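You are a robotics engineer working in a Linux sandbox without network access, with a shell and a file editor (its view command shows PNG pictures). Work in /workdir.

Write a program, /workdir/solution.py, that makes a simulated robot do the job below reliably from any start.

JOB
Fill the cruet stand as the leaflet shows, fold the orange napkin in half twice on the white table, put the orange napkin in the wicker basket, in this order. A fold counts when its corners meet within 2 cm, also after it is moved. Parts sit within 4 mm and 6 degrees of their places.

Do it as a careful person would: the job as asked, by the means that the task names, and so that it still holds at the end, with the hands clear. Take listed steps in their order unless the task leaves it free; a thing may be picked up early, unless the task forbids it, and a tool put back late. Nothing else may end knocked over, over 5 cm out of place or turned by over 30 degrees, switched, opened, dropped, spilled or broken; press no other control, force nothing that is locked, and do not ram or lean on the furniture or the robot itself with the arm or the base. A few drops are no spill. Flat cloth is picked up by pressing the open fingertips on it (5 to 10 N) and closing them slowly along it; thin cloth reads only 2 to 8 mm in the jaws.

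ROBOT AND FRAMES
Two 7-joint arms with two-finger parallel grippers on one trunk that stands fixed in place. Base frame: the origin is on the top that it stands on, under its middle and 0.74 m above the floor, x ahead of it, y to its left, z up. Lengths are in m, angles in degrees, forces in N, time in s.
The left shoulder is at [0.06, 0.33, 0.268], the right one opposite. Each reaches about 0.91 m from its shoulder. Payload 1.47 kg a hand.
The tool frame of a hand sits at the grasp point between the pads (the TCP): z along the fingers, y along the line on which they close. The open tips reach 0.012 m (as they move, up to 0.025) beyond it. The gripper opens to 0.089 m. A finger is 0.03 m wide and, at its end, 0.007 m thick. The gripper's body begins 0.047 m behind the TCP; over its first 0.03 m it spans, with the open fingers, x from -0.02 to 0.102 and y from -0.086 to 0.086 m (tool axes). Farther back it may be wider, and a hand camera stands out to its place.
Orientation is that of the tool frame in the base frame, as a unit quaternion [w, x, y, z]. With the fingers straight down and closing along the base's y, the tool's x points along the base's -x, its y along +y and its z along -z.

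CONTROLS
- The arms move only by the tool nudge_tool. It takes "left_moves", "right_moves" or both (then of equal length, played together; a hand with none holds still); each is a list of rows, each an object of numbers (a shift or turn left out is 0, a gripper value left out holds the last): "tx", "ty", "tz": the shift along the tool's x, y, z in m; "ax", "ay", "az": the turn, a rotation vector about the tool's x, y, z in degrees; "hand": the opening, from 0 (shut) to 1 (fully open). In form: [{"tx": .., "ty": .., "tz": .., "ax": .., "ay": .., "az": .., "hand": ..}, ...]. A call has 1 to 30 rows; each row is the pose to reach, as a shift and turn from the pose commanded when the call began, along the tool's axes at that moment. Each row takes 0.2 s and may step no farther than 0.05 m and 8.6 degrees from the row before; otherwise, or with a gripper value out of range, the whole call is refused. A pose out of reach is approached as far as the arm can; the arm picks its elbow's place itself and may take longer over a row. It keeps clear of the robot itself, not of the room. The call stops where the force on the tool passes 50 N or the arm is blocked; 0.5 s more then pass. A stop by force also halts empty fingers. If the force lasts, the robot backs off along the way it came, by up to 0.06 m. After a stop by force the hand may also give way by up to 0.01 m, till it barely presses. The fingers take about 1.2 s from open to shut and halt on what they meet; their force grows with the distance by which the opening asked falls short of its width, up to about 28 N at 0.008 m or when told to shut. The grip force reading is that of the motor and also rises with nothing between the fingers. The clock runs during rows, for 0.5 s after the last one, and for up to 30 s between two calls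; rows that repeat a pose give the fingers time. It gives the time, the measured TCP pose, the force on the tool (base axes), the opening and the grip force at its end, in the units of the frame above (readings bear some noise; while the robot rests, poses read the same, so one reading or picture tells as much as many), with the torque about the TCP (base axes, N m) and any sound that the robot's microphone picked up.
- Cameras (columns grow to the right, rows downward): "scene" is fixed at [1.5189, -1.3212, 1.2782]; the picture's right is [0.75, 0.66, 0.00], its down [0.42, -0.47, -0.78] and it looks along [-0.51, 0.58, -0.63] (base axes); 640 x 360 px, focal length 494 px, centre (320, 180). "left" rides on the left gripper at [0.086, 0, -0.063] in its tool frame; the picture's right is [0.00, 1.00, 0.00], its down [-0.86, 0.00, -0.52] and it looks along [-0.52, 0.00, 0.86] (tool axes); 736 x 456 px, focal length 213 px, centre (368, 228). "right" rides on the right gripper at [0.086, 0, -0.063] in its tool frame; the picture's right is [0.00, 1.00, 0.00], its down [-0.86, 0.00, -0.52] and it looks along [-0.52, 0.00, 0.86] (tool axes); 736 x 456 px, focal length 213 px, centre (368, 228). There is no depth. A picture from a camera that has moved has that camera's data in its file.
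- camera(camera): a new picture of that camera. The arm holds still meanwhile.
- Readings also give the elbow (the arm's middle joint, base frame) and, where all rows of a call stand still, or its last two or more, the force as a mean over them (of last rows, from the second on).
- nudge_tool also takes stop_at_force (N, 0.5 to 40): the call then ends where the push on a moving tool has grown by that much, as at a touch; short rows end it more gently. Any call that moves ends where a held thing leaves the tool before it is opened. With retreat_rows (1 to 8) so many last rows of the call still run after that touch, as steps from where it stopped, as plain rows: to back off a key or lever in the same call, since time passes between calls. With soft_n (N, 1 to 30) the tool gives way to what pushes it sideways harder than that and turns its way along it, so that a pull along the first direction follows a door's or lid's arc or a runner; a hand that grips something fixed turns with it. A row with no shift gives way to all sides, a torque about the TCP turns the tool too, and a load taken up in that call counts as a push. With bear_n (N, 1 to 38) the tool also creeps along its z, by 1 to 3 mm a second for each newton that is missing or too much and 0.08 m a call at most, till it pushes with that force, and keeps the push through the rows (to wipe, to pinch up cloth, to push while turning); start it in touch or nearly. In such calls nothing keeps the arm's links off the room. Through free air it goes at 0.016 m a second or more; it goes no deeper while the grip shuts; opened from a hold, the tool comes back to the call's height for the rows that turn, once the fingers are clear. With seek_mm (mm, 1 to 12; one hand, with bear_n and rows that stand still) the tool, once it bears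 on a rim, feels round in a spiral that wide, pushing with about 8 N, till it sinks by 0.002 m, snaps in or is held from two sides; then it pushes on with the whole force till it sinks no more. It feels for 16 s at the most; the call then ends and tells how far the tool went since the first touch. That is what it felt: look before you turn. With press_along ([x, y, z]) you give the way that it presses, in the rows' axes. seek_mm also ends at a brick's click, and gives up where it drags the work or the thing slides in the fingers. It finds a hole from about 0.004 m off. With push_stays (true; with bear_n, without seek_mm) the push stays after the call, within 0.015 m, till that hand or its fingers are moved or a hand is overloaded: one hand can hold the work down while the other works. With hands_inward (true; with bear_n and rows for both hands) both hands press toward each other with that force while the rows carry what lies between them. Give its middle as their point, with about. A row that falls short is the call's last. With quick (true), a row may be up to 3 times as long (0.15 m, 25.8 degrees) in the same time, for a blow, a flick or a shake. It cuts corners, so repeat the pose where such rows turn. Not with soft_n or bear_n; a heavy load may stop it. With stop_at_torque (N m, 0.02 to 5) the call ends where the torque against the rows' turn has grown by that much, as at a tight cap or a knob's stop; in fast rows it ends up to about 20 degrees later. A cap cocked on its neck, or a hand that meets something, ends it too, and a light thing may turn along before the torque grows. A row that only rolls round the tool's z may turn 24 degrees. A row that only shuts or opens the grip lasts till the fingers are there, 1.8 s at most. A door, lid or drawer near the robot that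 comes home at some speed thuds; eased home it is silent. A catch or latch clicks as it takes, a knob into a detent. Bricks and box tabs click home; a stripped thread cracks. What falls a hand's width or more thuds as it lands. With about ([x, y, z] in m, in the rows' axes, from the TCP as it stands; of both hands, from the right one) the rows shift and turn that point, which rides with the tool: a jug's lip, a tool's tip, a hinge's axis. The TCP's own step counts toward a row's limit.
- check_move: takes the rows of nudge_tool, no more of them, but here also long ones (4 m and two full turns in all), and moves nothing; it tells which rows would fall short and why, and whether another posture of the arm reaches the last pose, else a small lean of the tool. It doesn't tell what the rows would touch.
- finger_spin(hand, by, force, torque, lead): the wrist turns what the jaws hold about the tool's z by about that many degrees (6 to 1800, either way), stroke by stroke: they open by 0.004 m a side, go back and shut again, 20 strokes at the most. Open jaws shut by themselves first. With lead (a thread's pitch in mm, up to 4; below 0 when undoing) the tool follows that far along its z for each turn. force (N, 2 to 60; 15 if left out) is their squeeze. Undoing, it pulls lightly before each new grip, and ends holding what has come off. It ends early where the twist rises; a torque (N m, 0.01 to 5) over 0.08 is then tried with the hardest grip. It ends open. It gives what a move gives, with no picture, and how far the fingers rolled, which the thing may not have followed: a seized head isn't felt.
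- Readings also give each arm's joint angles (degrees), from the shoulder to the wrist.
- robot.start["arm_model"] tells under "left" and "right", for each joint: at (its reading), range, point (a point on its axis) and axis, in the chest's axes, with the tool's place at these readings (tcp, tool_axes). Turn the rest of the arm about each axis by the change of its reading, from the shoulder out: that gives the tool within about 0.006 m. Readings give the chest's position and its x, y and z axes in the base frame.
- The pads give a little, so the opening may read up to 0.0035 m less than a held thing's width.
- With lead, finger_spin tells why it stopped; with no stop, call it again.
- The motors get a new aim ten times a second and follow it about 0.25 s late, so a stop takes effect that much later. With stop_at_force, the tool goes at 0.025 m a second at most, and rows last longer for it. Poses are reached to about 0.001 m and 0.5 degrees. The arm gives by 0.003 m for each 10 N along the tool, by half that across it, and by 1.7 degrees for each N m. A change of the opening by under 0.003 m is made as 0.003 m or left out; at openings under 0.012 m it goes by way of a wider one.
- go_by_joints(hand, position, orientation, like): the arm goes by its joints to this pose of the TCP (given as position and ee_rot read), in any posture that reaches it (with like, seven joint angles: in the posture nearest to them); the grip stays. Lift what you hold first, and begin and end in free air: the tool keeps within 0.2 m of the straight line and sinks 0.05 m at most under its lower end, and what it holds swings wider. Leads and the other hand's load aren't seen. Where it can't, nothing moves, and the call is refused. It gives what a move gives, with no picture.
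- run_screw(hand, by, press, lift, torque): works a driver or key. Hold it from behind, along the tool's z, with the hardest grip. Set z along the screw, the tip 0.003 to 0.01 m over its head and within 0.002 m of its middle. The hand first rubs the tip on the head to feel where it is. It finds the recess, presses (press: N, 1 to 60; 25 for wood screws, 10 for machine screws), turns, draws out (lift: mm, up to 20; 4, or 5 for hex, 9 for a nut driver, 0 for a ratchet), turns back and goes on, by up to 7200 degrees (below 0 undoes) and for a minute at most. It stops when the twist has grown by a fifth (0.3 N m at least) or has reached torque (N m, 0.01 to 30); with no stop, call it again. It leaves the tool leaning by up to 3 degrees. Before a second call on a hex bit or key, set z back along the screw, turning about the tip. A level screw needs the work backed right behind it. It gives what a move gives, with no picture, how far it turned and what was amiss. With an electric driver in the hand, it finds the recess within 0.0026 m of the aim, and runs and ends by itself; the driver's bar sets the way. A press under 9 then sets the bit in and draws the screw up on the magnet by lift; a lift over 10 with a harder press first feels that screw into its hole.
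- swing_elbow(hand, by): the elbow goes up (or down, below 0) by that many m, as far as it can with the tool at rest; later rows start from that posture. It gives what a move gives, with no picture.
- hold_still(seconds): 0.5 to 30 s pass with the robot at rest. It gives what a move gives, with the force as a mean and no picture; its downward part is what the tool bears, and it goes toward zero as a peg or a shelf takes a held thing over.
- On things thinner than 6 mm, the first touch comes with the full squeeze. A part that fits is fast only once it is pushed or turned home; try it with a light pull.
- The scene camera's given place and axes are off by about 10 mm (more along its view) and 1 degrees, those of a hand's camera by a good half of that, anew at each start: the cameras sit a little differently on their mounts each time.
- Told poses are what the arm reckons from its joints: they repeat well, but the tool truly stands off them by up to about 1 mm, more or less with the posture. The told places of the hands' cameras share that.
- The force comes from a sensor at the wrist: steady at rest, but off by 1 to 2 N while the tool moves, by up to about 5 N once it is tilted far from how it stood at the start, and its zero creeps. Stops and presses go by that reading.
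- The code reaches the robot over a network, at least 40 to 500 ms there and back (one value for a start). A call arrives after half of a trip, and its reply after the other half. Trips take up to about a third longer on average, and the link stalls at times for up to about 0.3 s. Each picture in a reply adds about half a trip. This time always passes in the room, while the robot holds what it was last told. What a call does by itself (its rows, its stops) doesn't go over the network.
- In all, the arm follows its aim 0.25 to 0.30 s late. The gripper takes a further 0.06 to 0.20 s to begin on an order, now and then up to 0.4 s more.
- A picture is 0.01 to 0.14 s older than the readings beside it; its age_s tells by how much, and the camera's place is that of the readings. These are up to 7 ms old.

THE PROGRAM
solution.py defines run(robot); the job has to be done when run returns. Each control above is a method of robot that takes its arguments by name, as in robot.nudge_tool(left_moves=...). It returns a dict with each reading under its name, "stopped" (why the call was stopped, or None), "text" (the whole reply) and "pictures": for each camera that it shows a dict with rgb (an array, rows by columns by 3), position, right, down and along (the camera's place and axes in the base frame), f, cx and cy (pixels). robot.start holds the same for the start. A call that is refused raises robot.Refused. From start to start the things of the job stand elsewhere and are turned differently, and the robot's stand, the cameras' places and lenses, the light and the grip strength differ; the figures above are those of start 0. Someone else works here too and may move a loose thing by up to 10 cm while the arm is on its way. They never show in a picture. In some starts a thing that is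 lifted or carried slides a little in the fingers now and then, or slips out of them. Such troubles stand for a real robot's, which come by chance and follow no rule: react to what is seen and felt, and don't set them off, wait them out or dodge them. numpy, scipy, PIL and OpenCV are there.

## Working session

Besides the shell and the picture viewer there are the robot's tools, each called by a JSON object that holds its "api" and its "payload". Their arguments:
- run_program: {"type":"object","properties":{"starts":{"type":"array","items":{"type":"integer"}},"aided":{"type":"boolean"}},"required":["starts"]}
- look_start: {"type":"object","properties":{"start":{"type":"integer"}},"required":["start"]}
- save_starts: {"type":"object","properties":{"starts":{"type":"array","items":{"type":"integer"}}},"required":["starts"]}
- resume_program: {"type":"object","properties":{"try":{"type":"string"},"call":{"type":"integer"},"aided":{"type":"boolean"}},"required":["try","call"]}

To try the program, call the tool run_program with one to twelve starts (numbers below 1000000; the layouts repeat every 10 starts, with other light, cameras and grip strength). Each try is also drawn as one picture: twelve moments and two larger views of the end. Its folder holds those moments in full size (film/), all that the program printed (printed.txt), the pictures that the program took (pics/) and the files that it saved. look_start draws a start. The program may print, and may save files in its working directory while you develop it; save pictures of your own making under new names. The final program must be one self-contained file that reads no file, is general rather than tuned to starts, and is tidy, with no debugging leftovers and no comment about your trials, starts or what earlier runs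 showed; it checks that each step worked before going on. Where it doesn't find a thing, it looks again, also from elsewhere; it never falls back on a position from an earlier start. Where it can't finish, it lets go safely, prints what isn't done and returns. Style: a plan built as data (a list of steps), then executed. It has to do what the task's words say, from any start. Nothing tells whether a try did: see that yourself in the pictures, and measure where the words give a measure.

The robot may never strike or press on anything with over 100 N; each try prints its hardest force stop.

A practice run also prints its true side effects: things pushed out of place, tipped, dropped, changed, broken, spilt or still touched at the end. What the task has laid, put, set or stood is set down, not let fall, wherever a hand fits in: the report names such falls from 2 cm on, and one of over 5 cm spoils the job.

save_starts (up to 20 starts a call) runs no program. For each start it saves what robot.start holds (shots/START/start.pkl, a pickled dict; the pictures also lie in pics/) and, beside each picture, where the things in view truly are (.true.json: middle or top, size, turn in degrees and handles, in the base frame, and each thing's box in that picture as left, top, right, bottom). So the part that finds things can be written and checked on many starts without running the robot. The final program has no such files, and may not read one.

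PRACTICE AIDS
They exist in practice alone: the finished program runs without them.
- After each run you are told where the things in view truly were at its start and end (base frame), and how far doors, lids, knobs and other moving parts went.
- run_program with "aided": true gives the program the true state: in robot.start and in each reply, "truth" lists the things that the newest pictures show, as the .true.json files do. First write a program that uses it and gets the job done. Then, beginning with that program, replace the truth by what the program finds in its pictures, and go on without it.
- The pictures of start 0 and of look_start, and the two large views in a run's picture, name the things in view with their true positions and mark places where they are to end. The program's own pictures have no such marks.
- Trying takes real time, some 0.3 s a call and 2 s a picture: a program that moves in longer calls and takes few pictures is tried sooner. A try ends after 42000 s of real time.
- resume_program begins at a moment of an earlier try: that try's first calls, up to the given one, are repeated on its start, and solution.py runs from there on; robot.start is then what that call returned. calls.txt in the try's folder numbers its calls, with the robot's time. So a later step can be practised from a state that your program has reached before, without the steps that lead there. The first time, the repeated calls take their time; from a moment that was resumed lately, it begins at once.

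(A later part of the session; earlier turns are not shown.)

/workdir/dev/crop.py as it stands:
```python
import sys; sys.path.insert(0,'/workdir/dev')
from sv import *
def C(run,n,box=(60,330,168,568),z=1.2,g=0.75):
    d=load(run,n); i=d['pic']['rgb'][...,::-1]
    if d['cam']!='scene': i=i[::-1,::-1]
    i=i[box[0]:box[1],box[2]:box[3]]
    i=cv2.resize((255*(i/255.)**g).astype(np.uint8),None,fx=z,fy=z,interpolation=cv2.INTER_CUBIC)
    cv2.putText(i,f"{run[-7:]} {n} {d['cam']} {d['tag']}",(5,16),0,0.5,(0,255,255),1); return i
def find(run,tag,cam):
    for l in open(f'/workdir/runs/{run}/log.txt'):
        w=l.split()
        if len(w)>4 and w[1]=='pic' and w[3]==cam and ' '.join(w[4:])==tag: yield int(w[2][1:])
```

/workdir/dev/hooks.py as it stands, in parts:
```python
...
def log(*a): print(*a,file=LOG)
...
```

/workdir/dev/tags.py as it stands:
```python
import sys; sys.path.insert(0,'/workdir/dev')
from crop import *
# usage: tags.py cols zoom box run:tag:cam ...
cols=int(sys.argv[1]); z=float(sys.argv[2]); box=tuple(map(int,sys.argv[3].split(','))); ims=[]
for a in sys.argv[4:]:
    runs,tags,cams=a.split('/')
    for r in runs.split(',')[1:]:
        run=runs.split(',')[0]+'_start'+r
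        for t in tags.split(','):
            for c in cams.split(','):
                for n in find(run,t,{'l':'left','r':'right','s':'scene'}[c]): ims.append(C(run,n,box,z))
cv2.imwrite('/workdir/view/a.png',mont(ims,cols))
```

View /workdir/view/a.png

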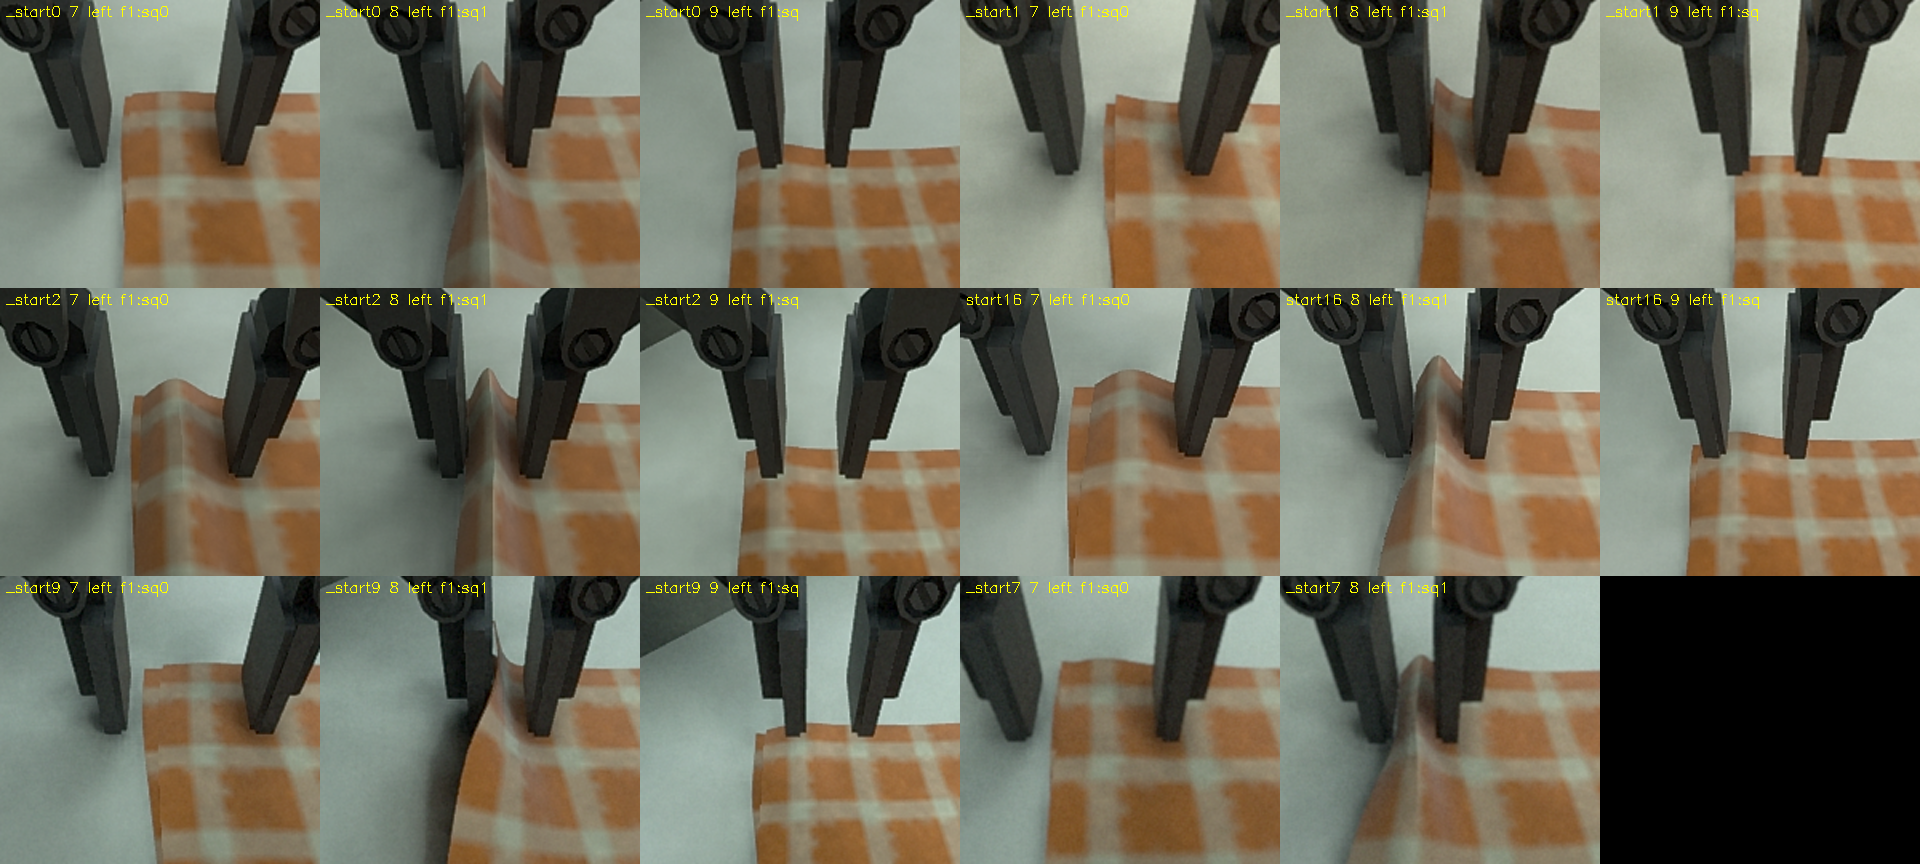

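```bash
cd /workdir && cat dev/own.py; for d in runs/013_start{0,1,4,7,10,12} runs/012_start{0,1,2,4,5}; do echo $d $(grep -E "^ *(c |up|BASKET|FOLD2|carry|basket)" $d/printed.txt | tail -4| cut -c1-70); done; python dev/tags.py 4 0.9 60,400,110,630 013,7,10,12/b:done,c:up,c:done/l 016,5,16/f2:done,c:sq,c:up/l  016,5,16/c:pinched/r
```

```text
import sys,re,ast,numpy as np
for run in sys.argv[1:]:
    print('==',run)
    for l in open(f'/workdir/runs/{run}/log.txt'):
        m=re.match(r'(\S+) own (\[\[.*?\]\]) out (\[\[.*?\]\]) (\S+)',l)
        if m: print(f'{m[1]:11s}',' '.join('(%d,%d,%d)'%tuple(np.round(np.array(c)*1000)) for c in ast.literal_eval(m[2])),m[4])
runs/013_start0 FOLD2 low (-28,-33) top (8,-23) top-low (-65,-13,12) max 86 z 0.038 c [[0.7], [0.9], [0.8], [0.3], [0.3]] 0.0044 0.0 up low (12,19,-95) top (46,-35,91) top-low (-15,-7,46) max 143 z 0.27 BASKET low (92,81) top (-82,-100) z 0.054
runs/013_start1 up low (-3,-5) top (-1,-1) z 0.169 c [[0.9], [0.8], [0.9], [0.9], [0.4]] 0.0028 0.0 up low (43,72,-8) top (-13,-7,27) z 0.262
runs/013_start4 up low (-6,-6) top (-3,-3) z 0.174 c [[1.1], [1.2], [1.2], [1.0], [0.6]] 0.004 0.0 up low (-8,31,-131) top (2,-33) top-low (24,-15,100) max 173 z 0.262
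runs/013_start7 up low (17,61,-27) top (40,-45,18) top-low (15,-28,139) max 182 z 0.1 FOLD2 low (-25,86) top (2,-58) top-low (-144,-31) max 165 z 0.038 c [[0.2]] 0.004 0.0 up low (9,67,-60) top (-3,-51,-29) top-low (-82,34,106) max 174 z 0.2
runs/013_start10 FOLD2 low (-5,0) top (28,-3) top-low (1,-21,11) max 31 z 0.051 c [[-0.2]] 0.0045 0.0 up low (-10,2) top (26,-19,23) top-low (14,-14) max 42 z 0.282 BASKET low (-13,-1) top (34,3,11) top-low (-3,-26,25) max 43 z 0.055
runs/013_start12 up low (-4,-5) top (-3,-7,-9) z 0.175 c [[1.0], [1.0], [0.2]] 0.0065 0.0 up low (-4,4,9) top (40,-58,29) top-low (-15,27,19) max 76 z 0.274
runs/012_start0 up [5, 5, 1] [21, 23, 0] up [-59, 49, -30] [39, 44, -173] [-31, 19, -20] basket [-68, 36, -45] [131, 27, -55] [-27, 6, -23] 0.06 0.25
runs/012_start1 up [3, 4, 3] [10, 10, 0]
runs/012_start2
runs/012_start4 up [20, 118, 104] [25, 31, 0]
runs/012_start5 up [23, -5, 33] [18, 21, 0] up [29, 95, -250] [-25, 115, -285] [-19, 23, 28] basket [126, -27, 0] [67, -48, 0] [-30, -9, 17] 0.043 0.28
```

View /workdir/view/a.png

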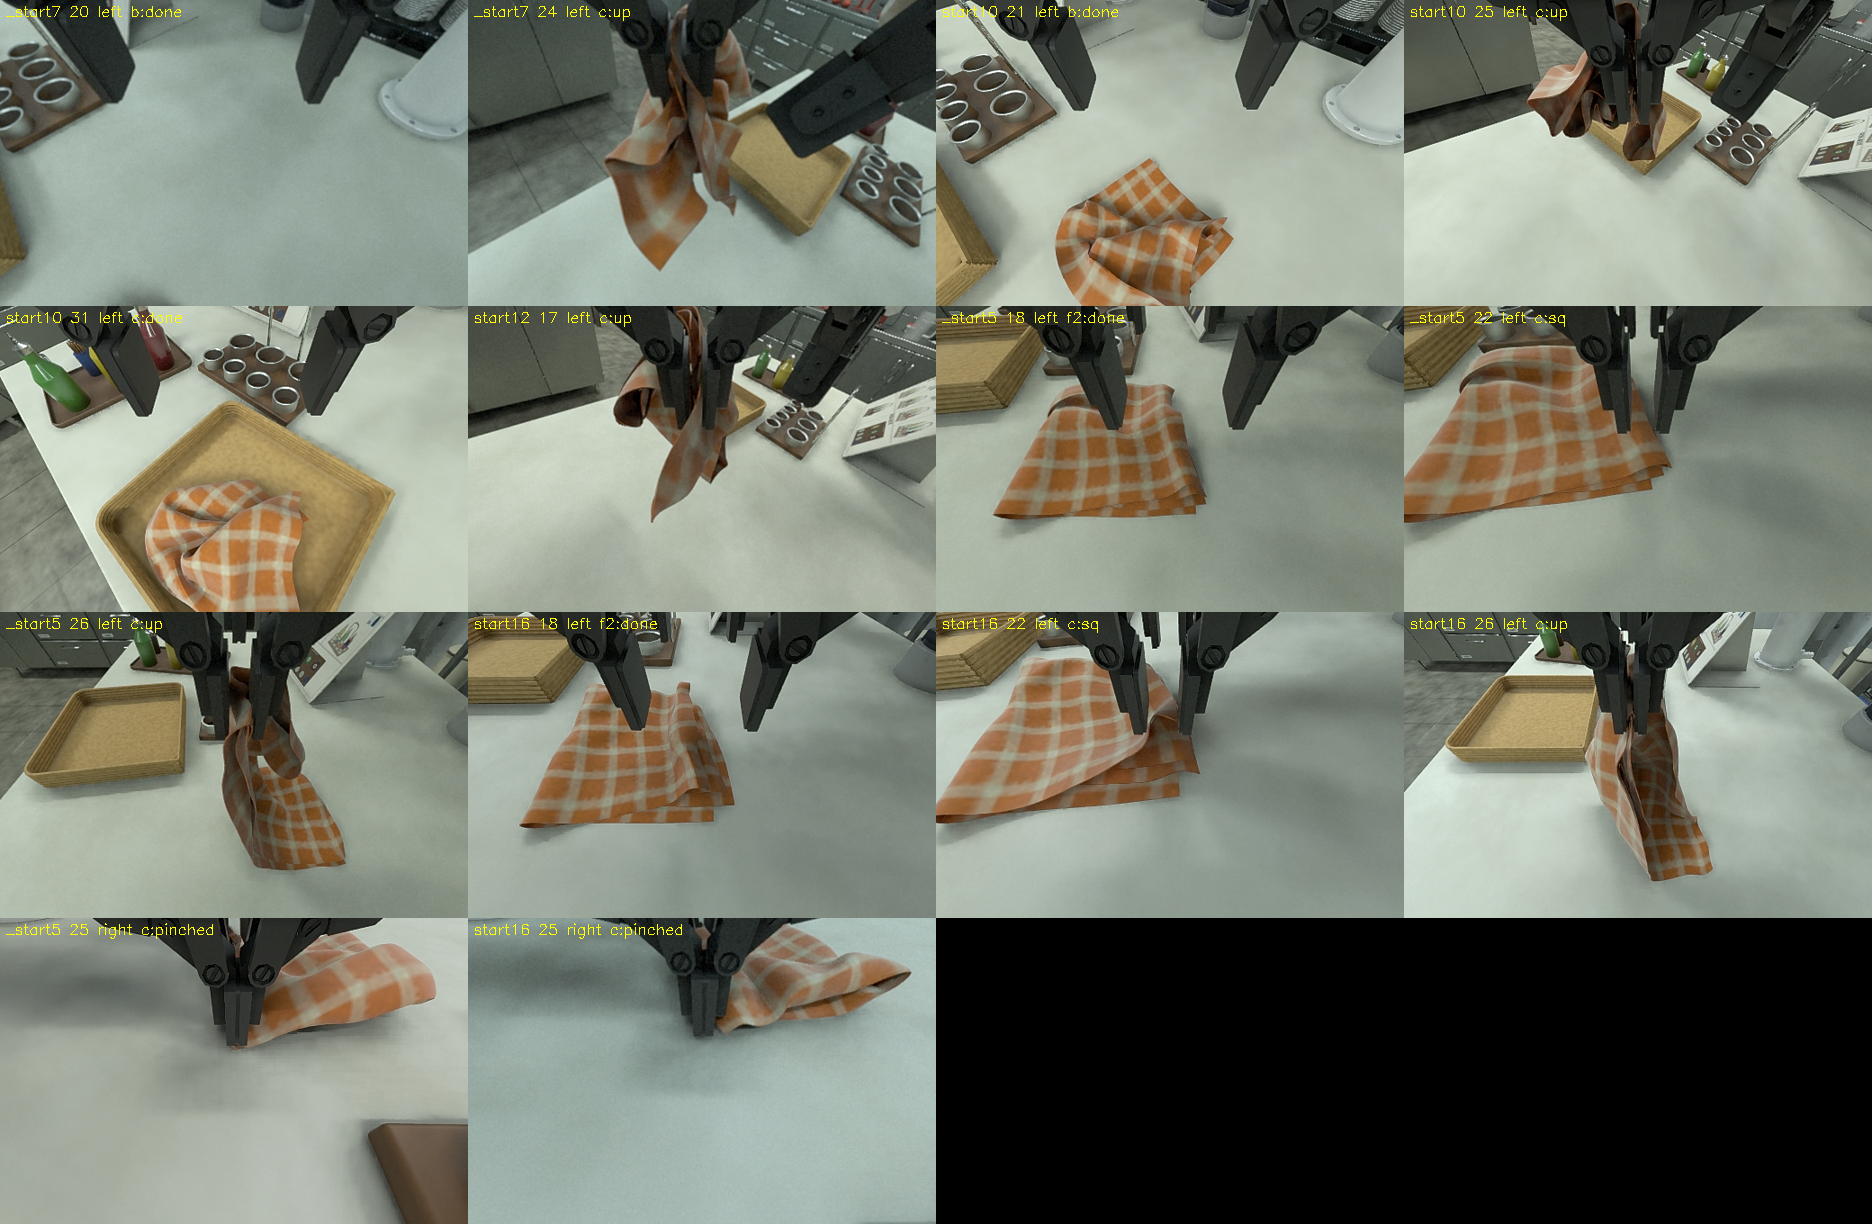

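```bash
cd /workdir && ls -l --time-style=full-iso runs/016_start*/printed.txt runs/016_start16/log.txt | awk '{print $7,$9}' | cut -c1-8,19-; cat > dev/pairs.py <<'E'
import sys,re,ast,numpy as np
# offsets of the R and L corner pairs (top minus low), per tag; in fold-1 frame for f1/f2:sq/pinched tags
for run in sys.argv[1:]:
    print('==',run); ix=None; F=np.eye(3)
    for l in open(f'/workdir/runs/{run}/log.txt'):
        m=re.match(r'(\S+) own (\[\[.*?\]\]) out (\[\[.*?\]\]) (\S+)',l)
        if not m: continue
        C=np.array(ast.literal_eval(m[2]))
        if ix is None: c=C.mean(0); ix=[int(np.argmax((C-c)[:,:2]@np.array(d))) for d in [(-1,-1),(-1,1),(1,-1),(1,1)]]
        n=C[ix]
        if m[1]=='f1:done': w=n[3]-n[2]; w/=np.linalg.norm(w); F=np.array([[w[1],-w[0],0],[w[0],w[1],0],[0,0,1]])
        if m[1]=='f2:hang': F=np.eye(3)
        if m[1] in('sl:done','f1:pinched','f1:laid','f1:down','f1:open'): continue
        n=n@F.T*1000; f=lambda v:'(%3d,%3d,%3d)'%tuple(np.round(v))
        print(f'{m[1]:11s} R',f(n[0]-n[2]),'L',f(n[1]-n[3]),' Rlow',f(n[2]),'Llow',f(n[3]),m[4])
E
python dev/pairs.py 016_start{1,5,16,2} 015_start{2,10} | grep -v "laid[123]"
```

```text
22:57:20 runs/016_start0/printed.txt
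23:13:03 runs/016_start1/printed.txt
22:52:02 runs/016_start10/printed.txt
23:16:20 runs/016_start12/printed.txt
23:20:20 runs/016_start16/log.txt
23:20:20 runs/016_start16/printed.txt
23:18:12 runs/016_start2/printed.txt
22:52:16 runs/016_start4/printed.txt
23:16:01 runs/016_start5/printed.txt
22:52:29 runs/016_start6/printed.txt
22:52:05 runs/016_start7/printed.txt
22:53:19 runs/016_start8/printed.txt
22:50:26 runs/016_start9/printed.txt
== 016_start1
f1:done     R ( 15,  8,  1) L (  5,  1,  0)  Rlow ( 50,341,  1) Llow ( 50,684,  1) 0.018
f1:sq0      R ( 11,  8,  0) L (  3,  1,  3)  Rlow ( 49,343,  1) Llow ( 51,684,  1) 0.018
f1:sq1      R (  2,  8,  1) L (  1,  0, 12)  Rlow ( 43,344,  0) Llow ( 45,684,  0) 0.018
f1:sq       R (  8,  8,  1) L (  1,  1,  0)  Rlow ( 39,342,  1) Llow ( 39,683,  1) 0.018
f2:sq0      R (  6,  8,  1) L (  1,  1,  0)  Rlow ( 40,342,  1) Llow ( 39,683,  1) 0.018
f2:sq1      R (  7,  0,  1) L (  1,  1,  0)  Rlow ( 40,339,  0) Llow ( 32,671,  1) 0.018
f2:sq       R ( 11,  6, 28) L (  1,  1,  0)  Rlow ( 35,333,  1) Llow ( 33,671,  1) 0.036
f2:pinched  R (  6, -1, 12) L (  1,  1,  0)  Rlow ( 41,381,  7) Llow ( 31,668,  1) 0.034
f2:hang     R (  0, -4, 12) L ( 27,  8, -2)  Rlow (350,288,323) Llow (316,307, 39) 0.351
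f2:laid     R (  0, -5, 12) L (  7,  9,  0)  Rlow (490,290,113) Llow (372,304,  1) 0.142
f2:done     R ( -1,-10,  6) L (  6,  9,  0)  Rlow (385,310,  2) Llow (370,302,  1) 0.031
c:sq0       R ( -1,-12,  3) L (  7,  8, -1)  Rlow (372,309,  1) Llow (370,302,  1) 0.031
c:sq1       R (  0,-12,  4) L (  4,  5, -1)  Rlow (370,309,  1) Llow (370,302,  1) 0.034
trouble     R ( -4,-13,  2) L (  7,  8,  0)  Rlow (365,312,  1) Llow (363,302,  1) 0.03
== 016_start5
f1:done     R ( 15,  8,  1) L (  6,  2,  0)  Rlow ( 60,332,  1) Llow ( 60,673,  1) 0.018
f1:sq0      R ( 12,  7,  0) L (  3,  2,  2)  Rlow ( 59,332,  1) Llow ( 60,673,  1) 0.018
f1:sq1      R (  0,  8,  0) L ( -1, -2, 13)  Rlow ( 55,332,  1) Llow ( 57,673,  1) 0.018
f1:sq       R (  6,  7,  1) L ( -1,  0,  1)  Rlow ( 51,332,  1) Llow ( 53,672,  1) 0.018
f2:sq0      R (  6,  8,  1) L ( -1,  0,  1)  Rlow ( 50,331,  1) Llow ( 53,672,  1) 0.018
f2:sq1      R (  6,  1,  1) L ( -3, -2,  0)  Rlow ( 51,329,  0) Llow ( 47,664,  1) 0.018
f2:sq       R ( 11,  6, 31) L ( -3, -2,  0)  Rlow ( 47,322,  1) Llow ( 47,663,  1) 0.036
f2:pinched  R ( 10,  2,  4) L ( -4, -1,  0)  Rlow ( 46,362,  3) Llow ( 47,660,  1) 0.023
f2:hang     R (  0, -9,  5) L (  3, -2,  5)  Rlow (346,240,318) Llow (358,224, 12) 0.34
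f2:laid     R (  1, -8,  5) L (  7,  6,  0)  Rlow (487,238,111) Llow (337,223,  1) 0.129
f2:done     R (  5, -6,  5) L (  9,  9,  0)  Rlow (327,217,  1) Llow (328,223,  1) 0.04
c:sq0       R (  5, -7,  1) L (  9,  9, -1)  Rlow (321,216,  1) Llow (328,222,  1) 0.041
c:sq1       R (  5, -7,  2) L (  6,  9,  0)  Rlow (317,217,  0) Llow (320,222,  0) 0.041
c:sq        R (  0, -2,  1) L (  8, 10,  0)  Rlow (311,215,  1) Llow (316,220,  1) 0.041
c:pinched   R ( -1, -2,  3) L ( -8, 13, -2)  Rlow (354,216,  4) Llow (355,219,  3) 0.042
c:up        R ( -1, -7,  1) L (  3, 10,  0)  Rlow (475,219,200) Llow (336,223,  1) 0.222
c:hang      R ( -1, -8,  1) L ( 12, -3,  0)  Rlow (773, 82,199) Llow (745,222,  1) 0.225
c:done      R (-16,  0,  0) L ( 12, -2,  0)  Rlow (649, 63,  5) Llow (737,210,  1) 0.053
== 016_start16
f1:done     R ( 12, 10,  1) L (  9,  1,  0)  Rlow ( 57,332,  1) Llow ( 57,674,  1) 0.018
f1:sq0      R ( 10,  9,  1) L (  8,  1,  0)  Rlow ( 56,333,  1) Llow ( 58,674,  1) 0.018
f1:sq1      R (  0,  9,  2) L (  0,  1,  1)  Rlow ( 55,334,  1) Llow ( 56,674,  1) 0.019
f1:sq       R (  2,  8,  1) L (  3,  4,  0)  Rlow ( 49,331,  1) Llow ( 34,669,  1) 0.018
f2:sq0      R (  2,  8,  1) L (  3,  4,  0)  Rlow ( 49,331,  1) Llow ( 34,669,  1) 0.018
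f2:sq1      R (  5,  1,  2) L (  3,  2,  0)  Rlow ( 51,329,  0) Llow ( 23,652,  1) 0.018
f2:sq       R (  1, -1,  1) L (  3,  2,  0)  Rlow ( 49,322,  1) Llow ( 23,653,  1) 0.018
f2:pinched  R (  1, -1,  0) L (  3,  3,  0)  Rlow ( 52,369, 12) Llow ( 24,652,  1) 0.029
f2:hang     R ( -1,  0,  0) L ( 10,  8, 10)  Rlow (351,219,328) Llow (357,222, 19) 0.345
f2:laid     R ( -1,  0,  0) L ( 20, 15,  4)  Rlow (489,219,117) Llow (344,219,  1) 0.134
f2:done     R ( 18,  2,  8) L ( 19, 16,  1)  Rlow (340,212,  2) Llow (335,224,  1) 0.033
c:sq0       R (  9,  1,  2) L ( 19, 15,  0)  Rlow (336,210,  1) Llow (336,224,  1) 0.033
c:sq1       R ( -1,  2,  9) L (  1, 16,  1)  Rlow (334,209,  1) Llow (335,220,  0) 0.033
c:sq        R ( 10,  5, 38) L ( 14, 17,  1)  Rlow (321,207,  2) Llow (318,220,  1) 0.043
c:pinched   R (  0,  1, -2) L (-26, 18, -9)  Rlow (363,206, 10) Llow (364,216, 13) 0.037
c:up        R (  0,  2, -2) L (-102, 32,-203)  Rlow (483,203,204) Llow (484,214,206) 0.223
c:hang      R (  0,  1, -3) L (-32,118,-206)  Rlow (771, 27,206) Llow (770, 37,207) 0.226
c:done      R ( -2,  2,  0) L (102,110,-13)  Rlow (628, 27, 13) Llow (634, 28, 15) 0.061
== 016_start2
f1:done     R ( 13,  5,  1) L (  5, -2,  1)  Rlow ( 53,316,  1) Llow ( 53,658,  1) 0.019
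f1:sq0      R ( 10,  5,  1) L (  3, -3,  1)  Rlow ( 53,317,  1) Llow ( 55,660,  1) 0.018
f1:sq1      R (  1,  4,  1) L (  1, -2,  1)  Rlow ( 49,318,  1) Llow ( 52,660,  0) 0.019
f1:sq       R (  5,  3,  1) L (-11, -3,  0)  Rlow ( 43,318,  1) Llow ( 45,657,  1) 0.019
f2:sq0      R (  4,  3,  1) L (-11, -3,  0)  Rlow ( 43,318,  1) Llow ( 45,657,  1) 0.019
f2:sq1      R (  4,  2,  1) L (-12, -5,  0)  Rlow ( 46,313,  0) Llow ( 32,641,  1) 0.02
f2:sq       R (  6, -4,  0) L (-12, -5,  0)  Rlow ( 44,309,  1) Llow ( 32,641,  1) 0.02
f2:pinched  R (  9,  0,  1) L (-14, -7,  0)  Rlow ( 41,350,  5) Llow ( 31,640,  1) 0.023
f2:hang     R ( -1, -7,  2) L (  0, 27, 14)  Rlow (350,226,319) Llow (353,210, 12) 0.338
f2:laid     R (  0, -7,  2) L ( 17, 37,  1)  Rlow (489,223,110) Llow (354,194,  1) 0.129
f2:done     R ( -3, -9,  0) L ( 19, 35,  2)  Rlow (367,213,  1) Llow (357,198,  1) 0.024
c:sq0       R ( -6,-10, -1) L ( 18, 36,  2)  Rlow (365,213,  2) Llow (358,197,  1) 0.02
c:sq1       R ( -1,-11, -1) L ( 11, 37,  2)  Rlow (356,214,  2) Llow (354,196,  0) 0.02
c:sq        R ( -5,-11,  1) L ( 15, 36,  1)  Rlow (351,215,  1) Llow (347,197,  1) 0.02
c:pinched   R (  1,-11,  0) L (-12, 27,  8)  Rlow (386,211,  3) Llow (387,196,  2) 0.029
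c:up        R (  4,-13,  1) L (-33,-98,-76)  Rlow (505,209,196) Llow (505,194,192) 0.223
c:hang      R (  4,-17,  3) L (-25,-103,-77)  Rlow (776,-42,194) Llow (764,-57,190) 0.229
c:done      R ( -7,-19,  0) L ( -3,-63,  3)  Rlow (654,-33,  5) Llow (708,-79,  5) 0.03
== 015_start2
f1:done     R ( 16,  8,  1) L (  6,  1,  0)  Rlow ( 54,318,  1) Llow ( 54,659,  1) 0.018
f2:pinched  R ( 14, -1,  5) L (  7,  1,  0)  Rlow ( 53,364,  5) Llow ( 52,655,  1) 0.023
f2:hang     R (  0,-10,  5) L (  0,-11,  4)  Rlow (349,227,320) Llow (357,207, 12) 0.338
f2:laid0    R (  0,-10,  6) L ( 12,  7,  1)  Rlow (489,226,109) Llow (344,207,  1) 0.127
f2:down     R (  4,-11,  5) L ( 15,  9,  1)  Rlow (381,211, 14) Llow (333,202,  1) 0.03
f2:open     R (  3,-14,  3) L ( 16,  8,  1)  Rlow (337,208,  1) Llow (336,206,  1) 0.025
f2:done     R (  3,-14,  3) L ( 16,  8,  1)  Rlow (337,208,  1) Llow (336,206,  1) 0.025
c:pinched   R (  0,-13,  3) L (-16, -2,  0)  Rlow (378,208,  7) Llow (379,205,  4) 0.033
c:up        R ( -1,-13,  2) L (-96,-42,-195)  Rlow (500,206,202) Llow (500,203,198) 0.228
c:hang      R ( -2,-12,  5) L (-40, 41,-171)  Rlow (782,-40,201) Llow (784,-44,199) 0.229
c:down      R (  0,-13,  2) L ( 76, 40, 19)  Rlow (666,-35, 13) Llow (666,-43,  9) 0.049
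c:open      R (  3,-12,  4) L ( 91, 38, 23)  Rlow (632,-35,  5) Llow (651,-41,  5) 0.046
c:done      R (  2,-12,  3) L ( 91, 38, 23)  Rlow (633,-35,  6) Llow (651,-41,  5) 0.046
== 015_start10
f1:done     R ( 25, 10,  1) L ( 18,  4,  0)  Rlow ( 63,334,  1) Llow ( 63,676,  1) 0.018
f2:pinched  R ( 13,  1, 15) L ( 18,  4,  0)  Rlow ( 69,375,  7) Llow ( 62,677,  1) 0.028
f2:hang     R ( -2,-12, 17) L ( -4,  7,  9)  Rlow (347,228,319) Llow (361,210,  7) 0.342
f2:laid0    R ( -3,-12, 17) L ( 17, 20,  0)  Rlow (487,227,109) Llow (337,202,  1) 0.132
f2:down     R (  5,-11, 18) L ( 16, 18,  1)  Rlow (382,219,  8) Llow (338,206,  1) 0.032
f2:open     R ( -6,-12, 11) L ( 17, 18,  1)  Rlow (365,221,  4) Llow (336,208,  1) 0.03
f2:done     R ( -6,-12, 11) L ( 17, 18,  1)  Rlow (365,221,  4) Llow (336,208,  1) 0.03
c:pinched   R ( -4,-13, 29) L ( -1, 11,  7)  Rlow (389,222, 11) Llow (389,208,  6) 0.04
c:up        R ( -1,-13, 30) L (  0, 11,  6)  Rlow (509,220,204) Llow (508,206,200) 0.234
c:hang      R ( -7,-13, 29) L ( -3, 11,  6)  Rlow (773, 96,202) Llow (775, 82,198) 0.234
c:down      R (  1,-13, 30) L ( -2, 11,  6)  Rlow (659, 90, 12) Llow (660, 76,  8) 0.042
c:open      R (  3,-11,  9) L ( -4, 10,  3)  Rlow (633, 87, 16) Llow (651, 76,  5) 0.037
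c:done      R (  0,-11, 13) L ( -3, 10,  7)  Rlow (632, 85, 10) Llow (650, 76,  5) 0.035
```

```bash
cd /workdir && for s in 2 8 9 12 0; do echo == $s; awk '/## f1:start/,/## f1:pinched/' runs/013_start$s/log.txt | grep -v "^##" | sed -E "s/J\[[^]]*\]//g; s/nudge_ //; s/'push_stays': True//" | cut -c1-230 | tail -7; grep "f1:pinched own" runs/013_start$s/log.txt | cut -c1-130; done; cat dev/collide.py
```

```text
== 2
level [0.4, -0.6] [array([-0.01, -0.16]), array([-0.12, -1.29])]
19 42.2 {'bear_n': 7, } L4 [0.3858, 0.3737, 0.017] F[-1.3, -6.4, 6.4] o0.0804 g1.1  R4 [0.3855, 0.0768, 0.0166] F[0.4, 0.0, 6.4] o0.0809 g1.8   
level [-0.3, 0.4] [array([ 0.22, -0.26]), array([-0.28, -1.28])]
20 43.8 {'bear_n': 7, } L4 [0.3858, 0.3737, 0.017] F[-1.5, -6.2, 6.5] o0.0804 g1.4  R4 [0.3855, 0.0768, 0.0166] F[-0.8, -0.4, 7.5] o0.0809 g2.2   
level [-0.1, 0.5] [array([ 0.07, -0.09]), array([-0.28, -1.28])]
21 54.8 {'bear_n': 7} L19 [0.3865, 0.3734, 0.0262] F[0.2, -10.3, 7.4] o0.0031 g3.9  R19 [0.386, 0.0772, 0.0261] F[0.6, 0.6, 7.7] o0.0024 g9.4   
22 56.7  L6 [0.3845, 0.3726, 0.0283] F[1.9, -7.1, -3.0] o0.0029 g2.8  R6 [0.384, 0.0752, 0.0273] F[-0.2, 1.3, 0.6] o0.0024 g9.1   
f1:pinched own [[0.51, 0.05, 0.001], [0.507, 0.394, 0.001], [0.254, 0.397, 0.001], [0.238, 0.054, 0.001]] out [[0.254, 0.397, 0.00
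== 8
15 38.0  L4 [0.3688, 0.3784, 0.0304] F[-3.4, -8.5, 12.7] o0.0799 g0.1  R4 [0.3628, 0.078, 0.0258] F[-0.1, -0.2, -0.1] o0.0799 g0.1   
16 40.1 {'bear_n': 7, } L6 [0.3677, 0.3773, 0.0311] F[-1.9, -8.7, 8.2] o0.0799 g0.0  R6 [0.3636, 0.0794, 0.0164] F[-0.8, -1.7, 7.4] o0.0813 g2.1   
level [0.3, 1.2] [array([-0.16,  0.01]), array([-0.53, -2.96])]
17 41.8 {'bear_n': 7, } L4 [0.367, 0.3774, 0.031] F[-2.5, -10.5, 6.3] o0.0799 g0.2  R4 [0.3636, 0.0794, 0.0164] F[-0.8, -1.8, 7.4] o0.0813 g2.4   
level [0.2, 0.1] [array([-0.16,  0.01]), array([-0.12, -2.92])]
18 52.7 {'bear_n': 7} L19 [0.3672, 0.3771, 0.0312] F[-1.6, -10.5, 6.3] o0.0 g19.7  R19 [0.3626, 0.0803, 0.0263] F[-1.4, -0.1, 8.5] o0.0035 g7.2   
19 54.8  L6 [0.365, 0.3762, 0.0334] F[-0.3, -11.8, -0.2] o0.0 g19.4  R6 [0.3629, 0.0777, 0.0278] F[0.0, -0.1, 0.0] o0.0027 g6.3   
f1:pinched own [[0.485, 0.023, 0.001], [0.535, 0.364, 0.001], [0.196, 0.366, 0.001], [0.253, 0.029, 0.001]] out [[0.253, 0.029, 0.
== 9
level [0.1, 0.6] [array([-0.1 , -0.24]), array([-0.32, -1.76])]
19 38.6 {'bear_n': 7, } L4 [0.3934, 0.3735, 0.017] F[-2.0, -9.6, 8.3] o0.0804 g1.3  R4 [0.3936, 0.0778, 0.0164] F[0.1, -0.6, 7.2] o0.0808 g2.5   
level [0.2, 0.6] [array([-0.1 , -0.24]), array([-0.32, -1.76])]
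20 40.0 {'bear_n': 7, } L4 [0.3932, 0.3735, 0.0169] F[-2.6, -7.4, 8.7] o0.0804 g1.6  R4 [0.3936, 0.0778, 0.0164] F[0.0, -0.6, 7.1] o0.0808 g2.7   
level [0.2, -0.0] [array([-0.1 , -0.24]), array([-0.25, -1.85])]
21 51.0 {'bear_n': 7} L19 [0.393, 0.3726, 0.026] F[-1.4, -13.1, 7.3] o0.0048 g3.1  R19 [0.3936, 0.079, 0.0259] F[-0.6, -0.6, 8.0] o0.0024 g2.9   
22 52.8  L6 [0.3915, 0.3725, 0.0266] F[2.3, -11.6, -4.2] o0.0024 g28.0  R6 [0.3922, 0.0769, 0.0271] F[0.1, 0.0, 0.1] o0.0024 g2.8   
f1:pinched own [[0.516, 0.046, 0.001], [0.521, 0.39, 0.001], [0.262, 0.393, 0.001], [0.251, 0.049, 0.001]] out [[0.262, 0.393, 0.0
== 12
level [0.2, 1.1] [array([-0., -0.]), array([-0.62, -1.41])]
19 40.3 {'bear_n': 7, } L4 [0.385, 0.3743, 0.0163] F[-2.0, -9.0, 8.5] o0.0808 g2.8  R4 [0.3859, 0.0773, 0.0163] F[-1.0, -1.5, 7.6] o0.0808 g2.6   
level [0.2, 0.4] [array([ 0.07, -0.09]), array([-0.3, -1.6])]
20 41.9 {'bear_n': 7, } L4 [0.3847, 0.3742, 0.0163] F[-2.3, -8.8, 8.3] o0.0805 g1.5  R4 [0.386, 0.0773, 0.0163] F[-1.3, -1.4, 7.6] o0.0808 g2.8   
level [0.1, -0.3] [array([ 0.07, -0.09]), array([-0.13, -1.45])]
21 52.6 {'bear_n': 7} L19 [0.3853, 0.3733, 0.0254] F[-0.1, -9.4, 6.9] o0.0027 g11.4  R19 [0.3861, 0.0778, 0.0258] F[-0.6, 0.8, 6.5] o0.0027 g8.1   
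22 54.6  L6 [0.3836, 0.3728, 0.0261] F[2.4, -9.3, -4.3] o0.0027 g11.7  R6 [0.3855, 0.076, 0.0266] F[-0.3, 0.4, 0.1] o0.0027 g8.0   
f1:pinched own [[0.515, 0.051, 0.001], [0.511, 0.395, 0.001], [0.256, 0.389, 0.001], [0.261, 0.049, 0.001]] out [[0.256, 0.389, 0.
== 0
level [-0.1, 0.4] [array([ 0.21, -0.43]), array([ 0.06, -0.25])]
18 36.2 {'bear_n': 7, } L4 [0.3809, 0.3798, 0.0168] F[-0.6, -0.2, 5.9] o0.0808 g2.3  R4 [0.3785, 0.0794, 0.0156] F[-0.3, -1.0, 7.1] o0.0808 g1.9   
level [-0.1, -0.4] [array([ 0.21, -0.43]), array([0.09, 0.07])]
19 37.6 {'bear_n': 7, } L4 [0.3809, 0.3798, 0.0168] F[-1.0, -0.5, 6.6] o0.0808 g2.5  R4 [0.3785, 0.0794, 0.0156] F[-0.4, -1.0, 7.0] o0.0808 g2.5   
level [-0.1, 0.0] [array([ 0.21, -0.43]), array([0.09, 0.07])]
20 48.6 {'bear_n': 7} L19 [0.3815, 0.3792, 0.026] F[-1.3, -0.4, 7.5] o0.0028 g6.5  R19 [0.3793, 0.08, 0.025] F[-0.1, -1.0, 7.2] o0.0032 g4.5   
21 50.3  L6 [0.3795, 0.3788, 0.0286] F[0.3, -0.6, 0.2] o0.0028 g6.5  R6 [0.3774, 0.078, 0.027] F[-0.1, 0.6, 0.3] o0.0032 g5.1   
f1:pinched own [[0.506, 0.051, 0.001], [0.508, 0.395, 0.001], [0.25, 0.392, 0.001], [0.252, 0.053, 0.001]] out [[0.25, 0.392, 0.00
import numpy as np
from scipy.spatial.transform import Rotation as Rot
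from scipy.spatial import cKDTree
def box(x,y,z,s=0.008):
    g=[np.linspace(a,b,max(2,int((b-a)/s)+1)) for a,b in (x,y,z)]
    P=np.stack(np.meshgrid(*g),-1).reshape(-1,3)
    return P[sum(np.isclose(P[:,i],v) for i,r in enumerate((x,y,z)) for v in r)>0]
def cyl(r,z0,z1,c=(0,0),s=0.008):
    a=np.linspace(0,2*np.pi,max(8,int(2*np.pi*r/s)),endpoint=False); z=np.linspace(z0,z1,max(2,int(abs(z1-z0)/s)+1))
    return np.array([(c[0]+r*np.cos(t),c[1]+r*np.sin(t),h) for t in a for h in z])
BODY=np.vstack([box((-.056,0),(-.03,.03),(-.122,-.087)),box((.075,.11),(-.024,.024),(-.09,-.047)),box((0,.08),(-.02,.02),(-.11,-.08)),cyl(.04,-.25,-.08)])
def hand(o):
    e=0.025-0.055*(1-np.sqrt(1-(max(0,o-0.018)/0.11)**2)); w=0.052+0.38*o; P=[BODY]
    for g in (1,-1):
        P+=[box((-.015,.015),sorted((g*o/2,g*(o/2+.008))),(e-.03,e)),box((-.015,.015),sorted((g*o/2,g*(o/2+.018))),(e-.06,e-.03)),box((-.02,.02),sorted((g*.02,g*w)),(-.085,-.047))]
    return np.vstack(P)
def world(T,filled=True):
    ty=T['white table']['top'][1]; s=T['cruet stand']; B=T['wicker basket inside']; O={}
    R=Rot.from_euler('z',s['yaw'],degrees=True); c=np.r_[s['centre'][:2],0]; st=[box((-.068,.068),(-.11,.11),(0.011,0.012)),box((-.065,-.061),(-.036,.036),(0,.163))]
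    for k in (-1,0,1): st+=[cyl(r,a,b,(-.0236,.072*k)) for r,a,b in ((.0225,.012,.074),(.016,.075,.086),(.0105,.086,.12),(.003,.12,.14))]
    for k in (-1.5,-.5,.5,1.5): st+=[cyl(.016,.012,.078,(.0424,.056*k))]
    O['stand']=R.apply(np.vstack(st))+c
    rim=np.vstack([box((-.12,.12),sorted((g*.114,g*.12)),(0,.038),.005) for g in (1,-1)]); rim=np.vstack([rim,rim[:,[1,0,2]]])
    O['basket']=Rot.from_euler('z',B['yaw'],degrees=True).apply(rim)+np.r_[B['top'][:2],0]
    O['green']=box((0,.85),(ty+.6,ty+.7),(.1,.125)); O['base']=cyl(.07,0,.33,(.06,.33))
    return {n:cKDTree(p) for n,p in O.items()}
def gaps(st,Wd):
    P={}; out={}
    for h in ('left','right'):
        w,x,y,z=st[h+'_ee_rot']; P[h]=Rot.from_quat([x,y,z,w]).apply(hand(st[h+'_opening']))+st[h+'_position']
        for n,t in Wd.items(): out[h[0]+'-'+n]=t.query(P[h],distance_upper_bound=0.03)[0].min()
    out['hands']=cKDTree(P['left']).query(P['right'],distance_upper_bound=0.03)[0].min()
    return out
```

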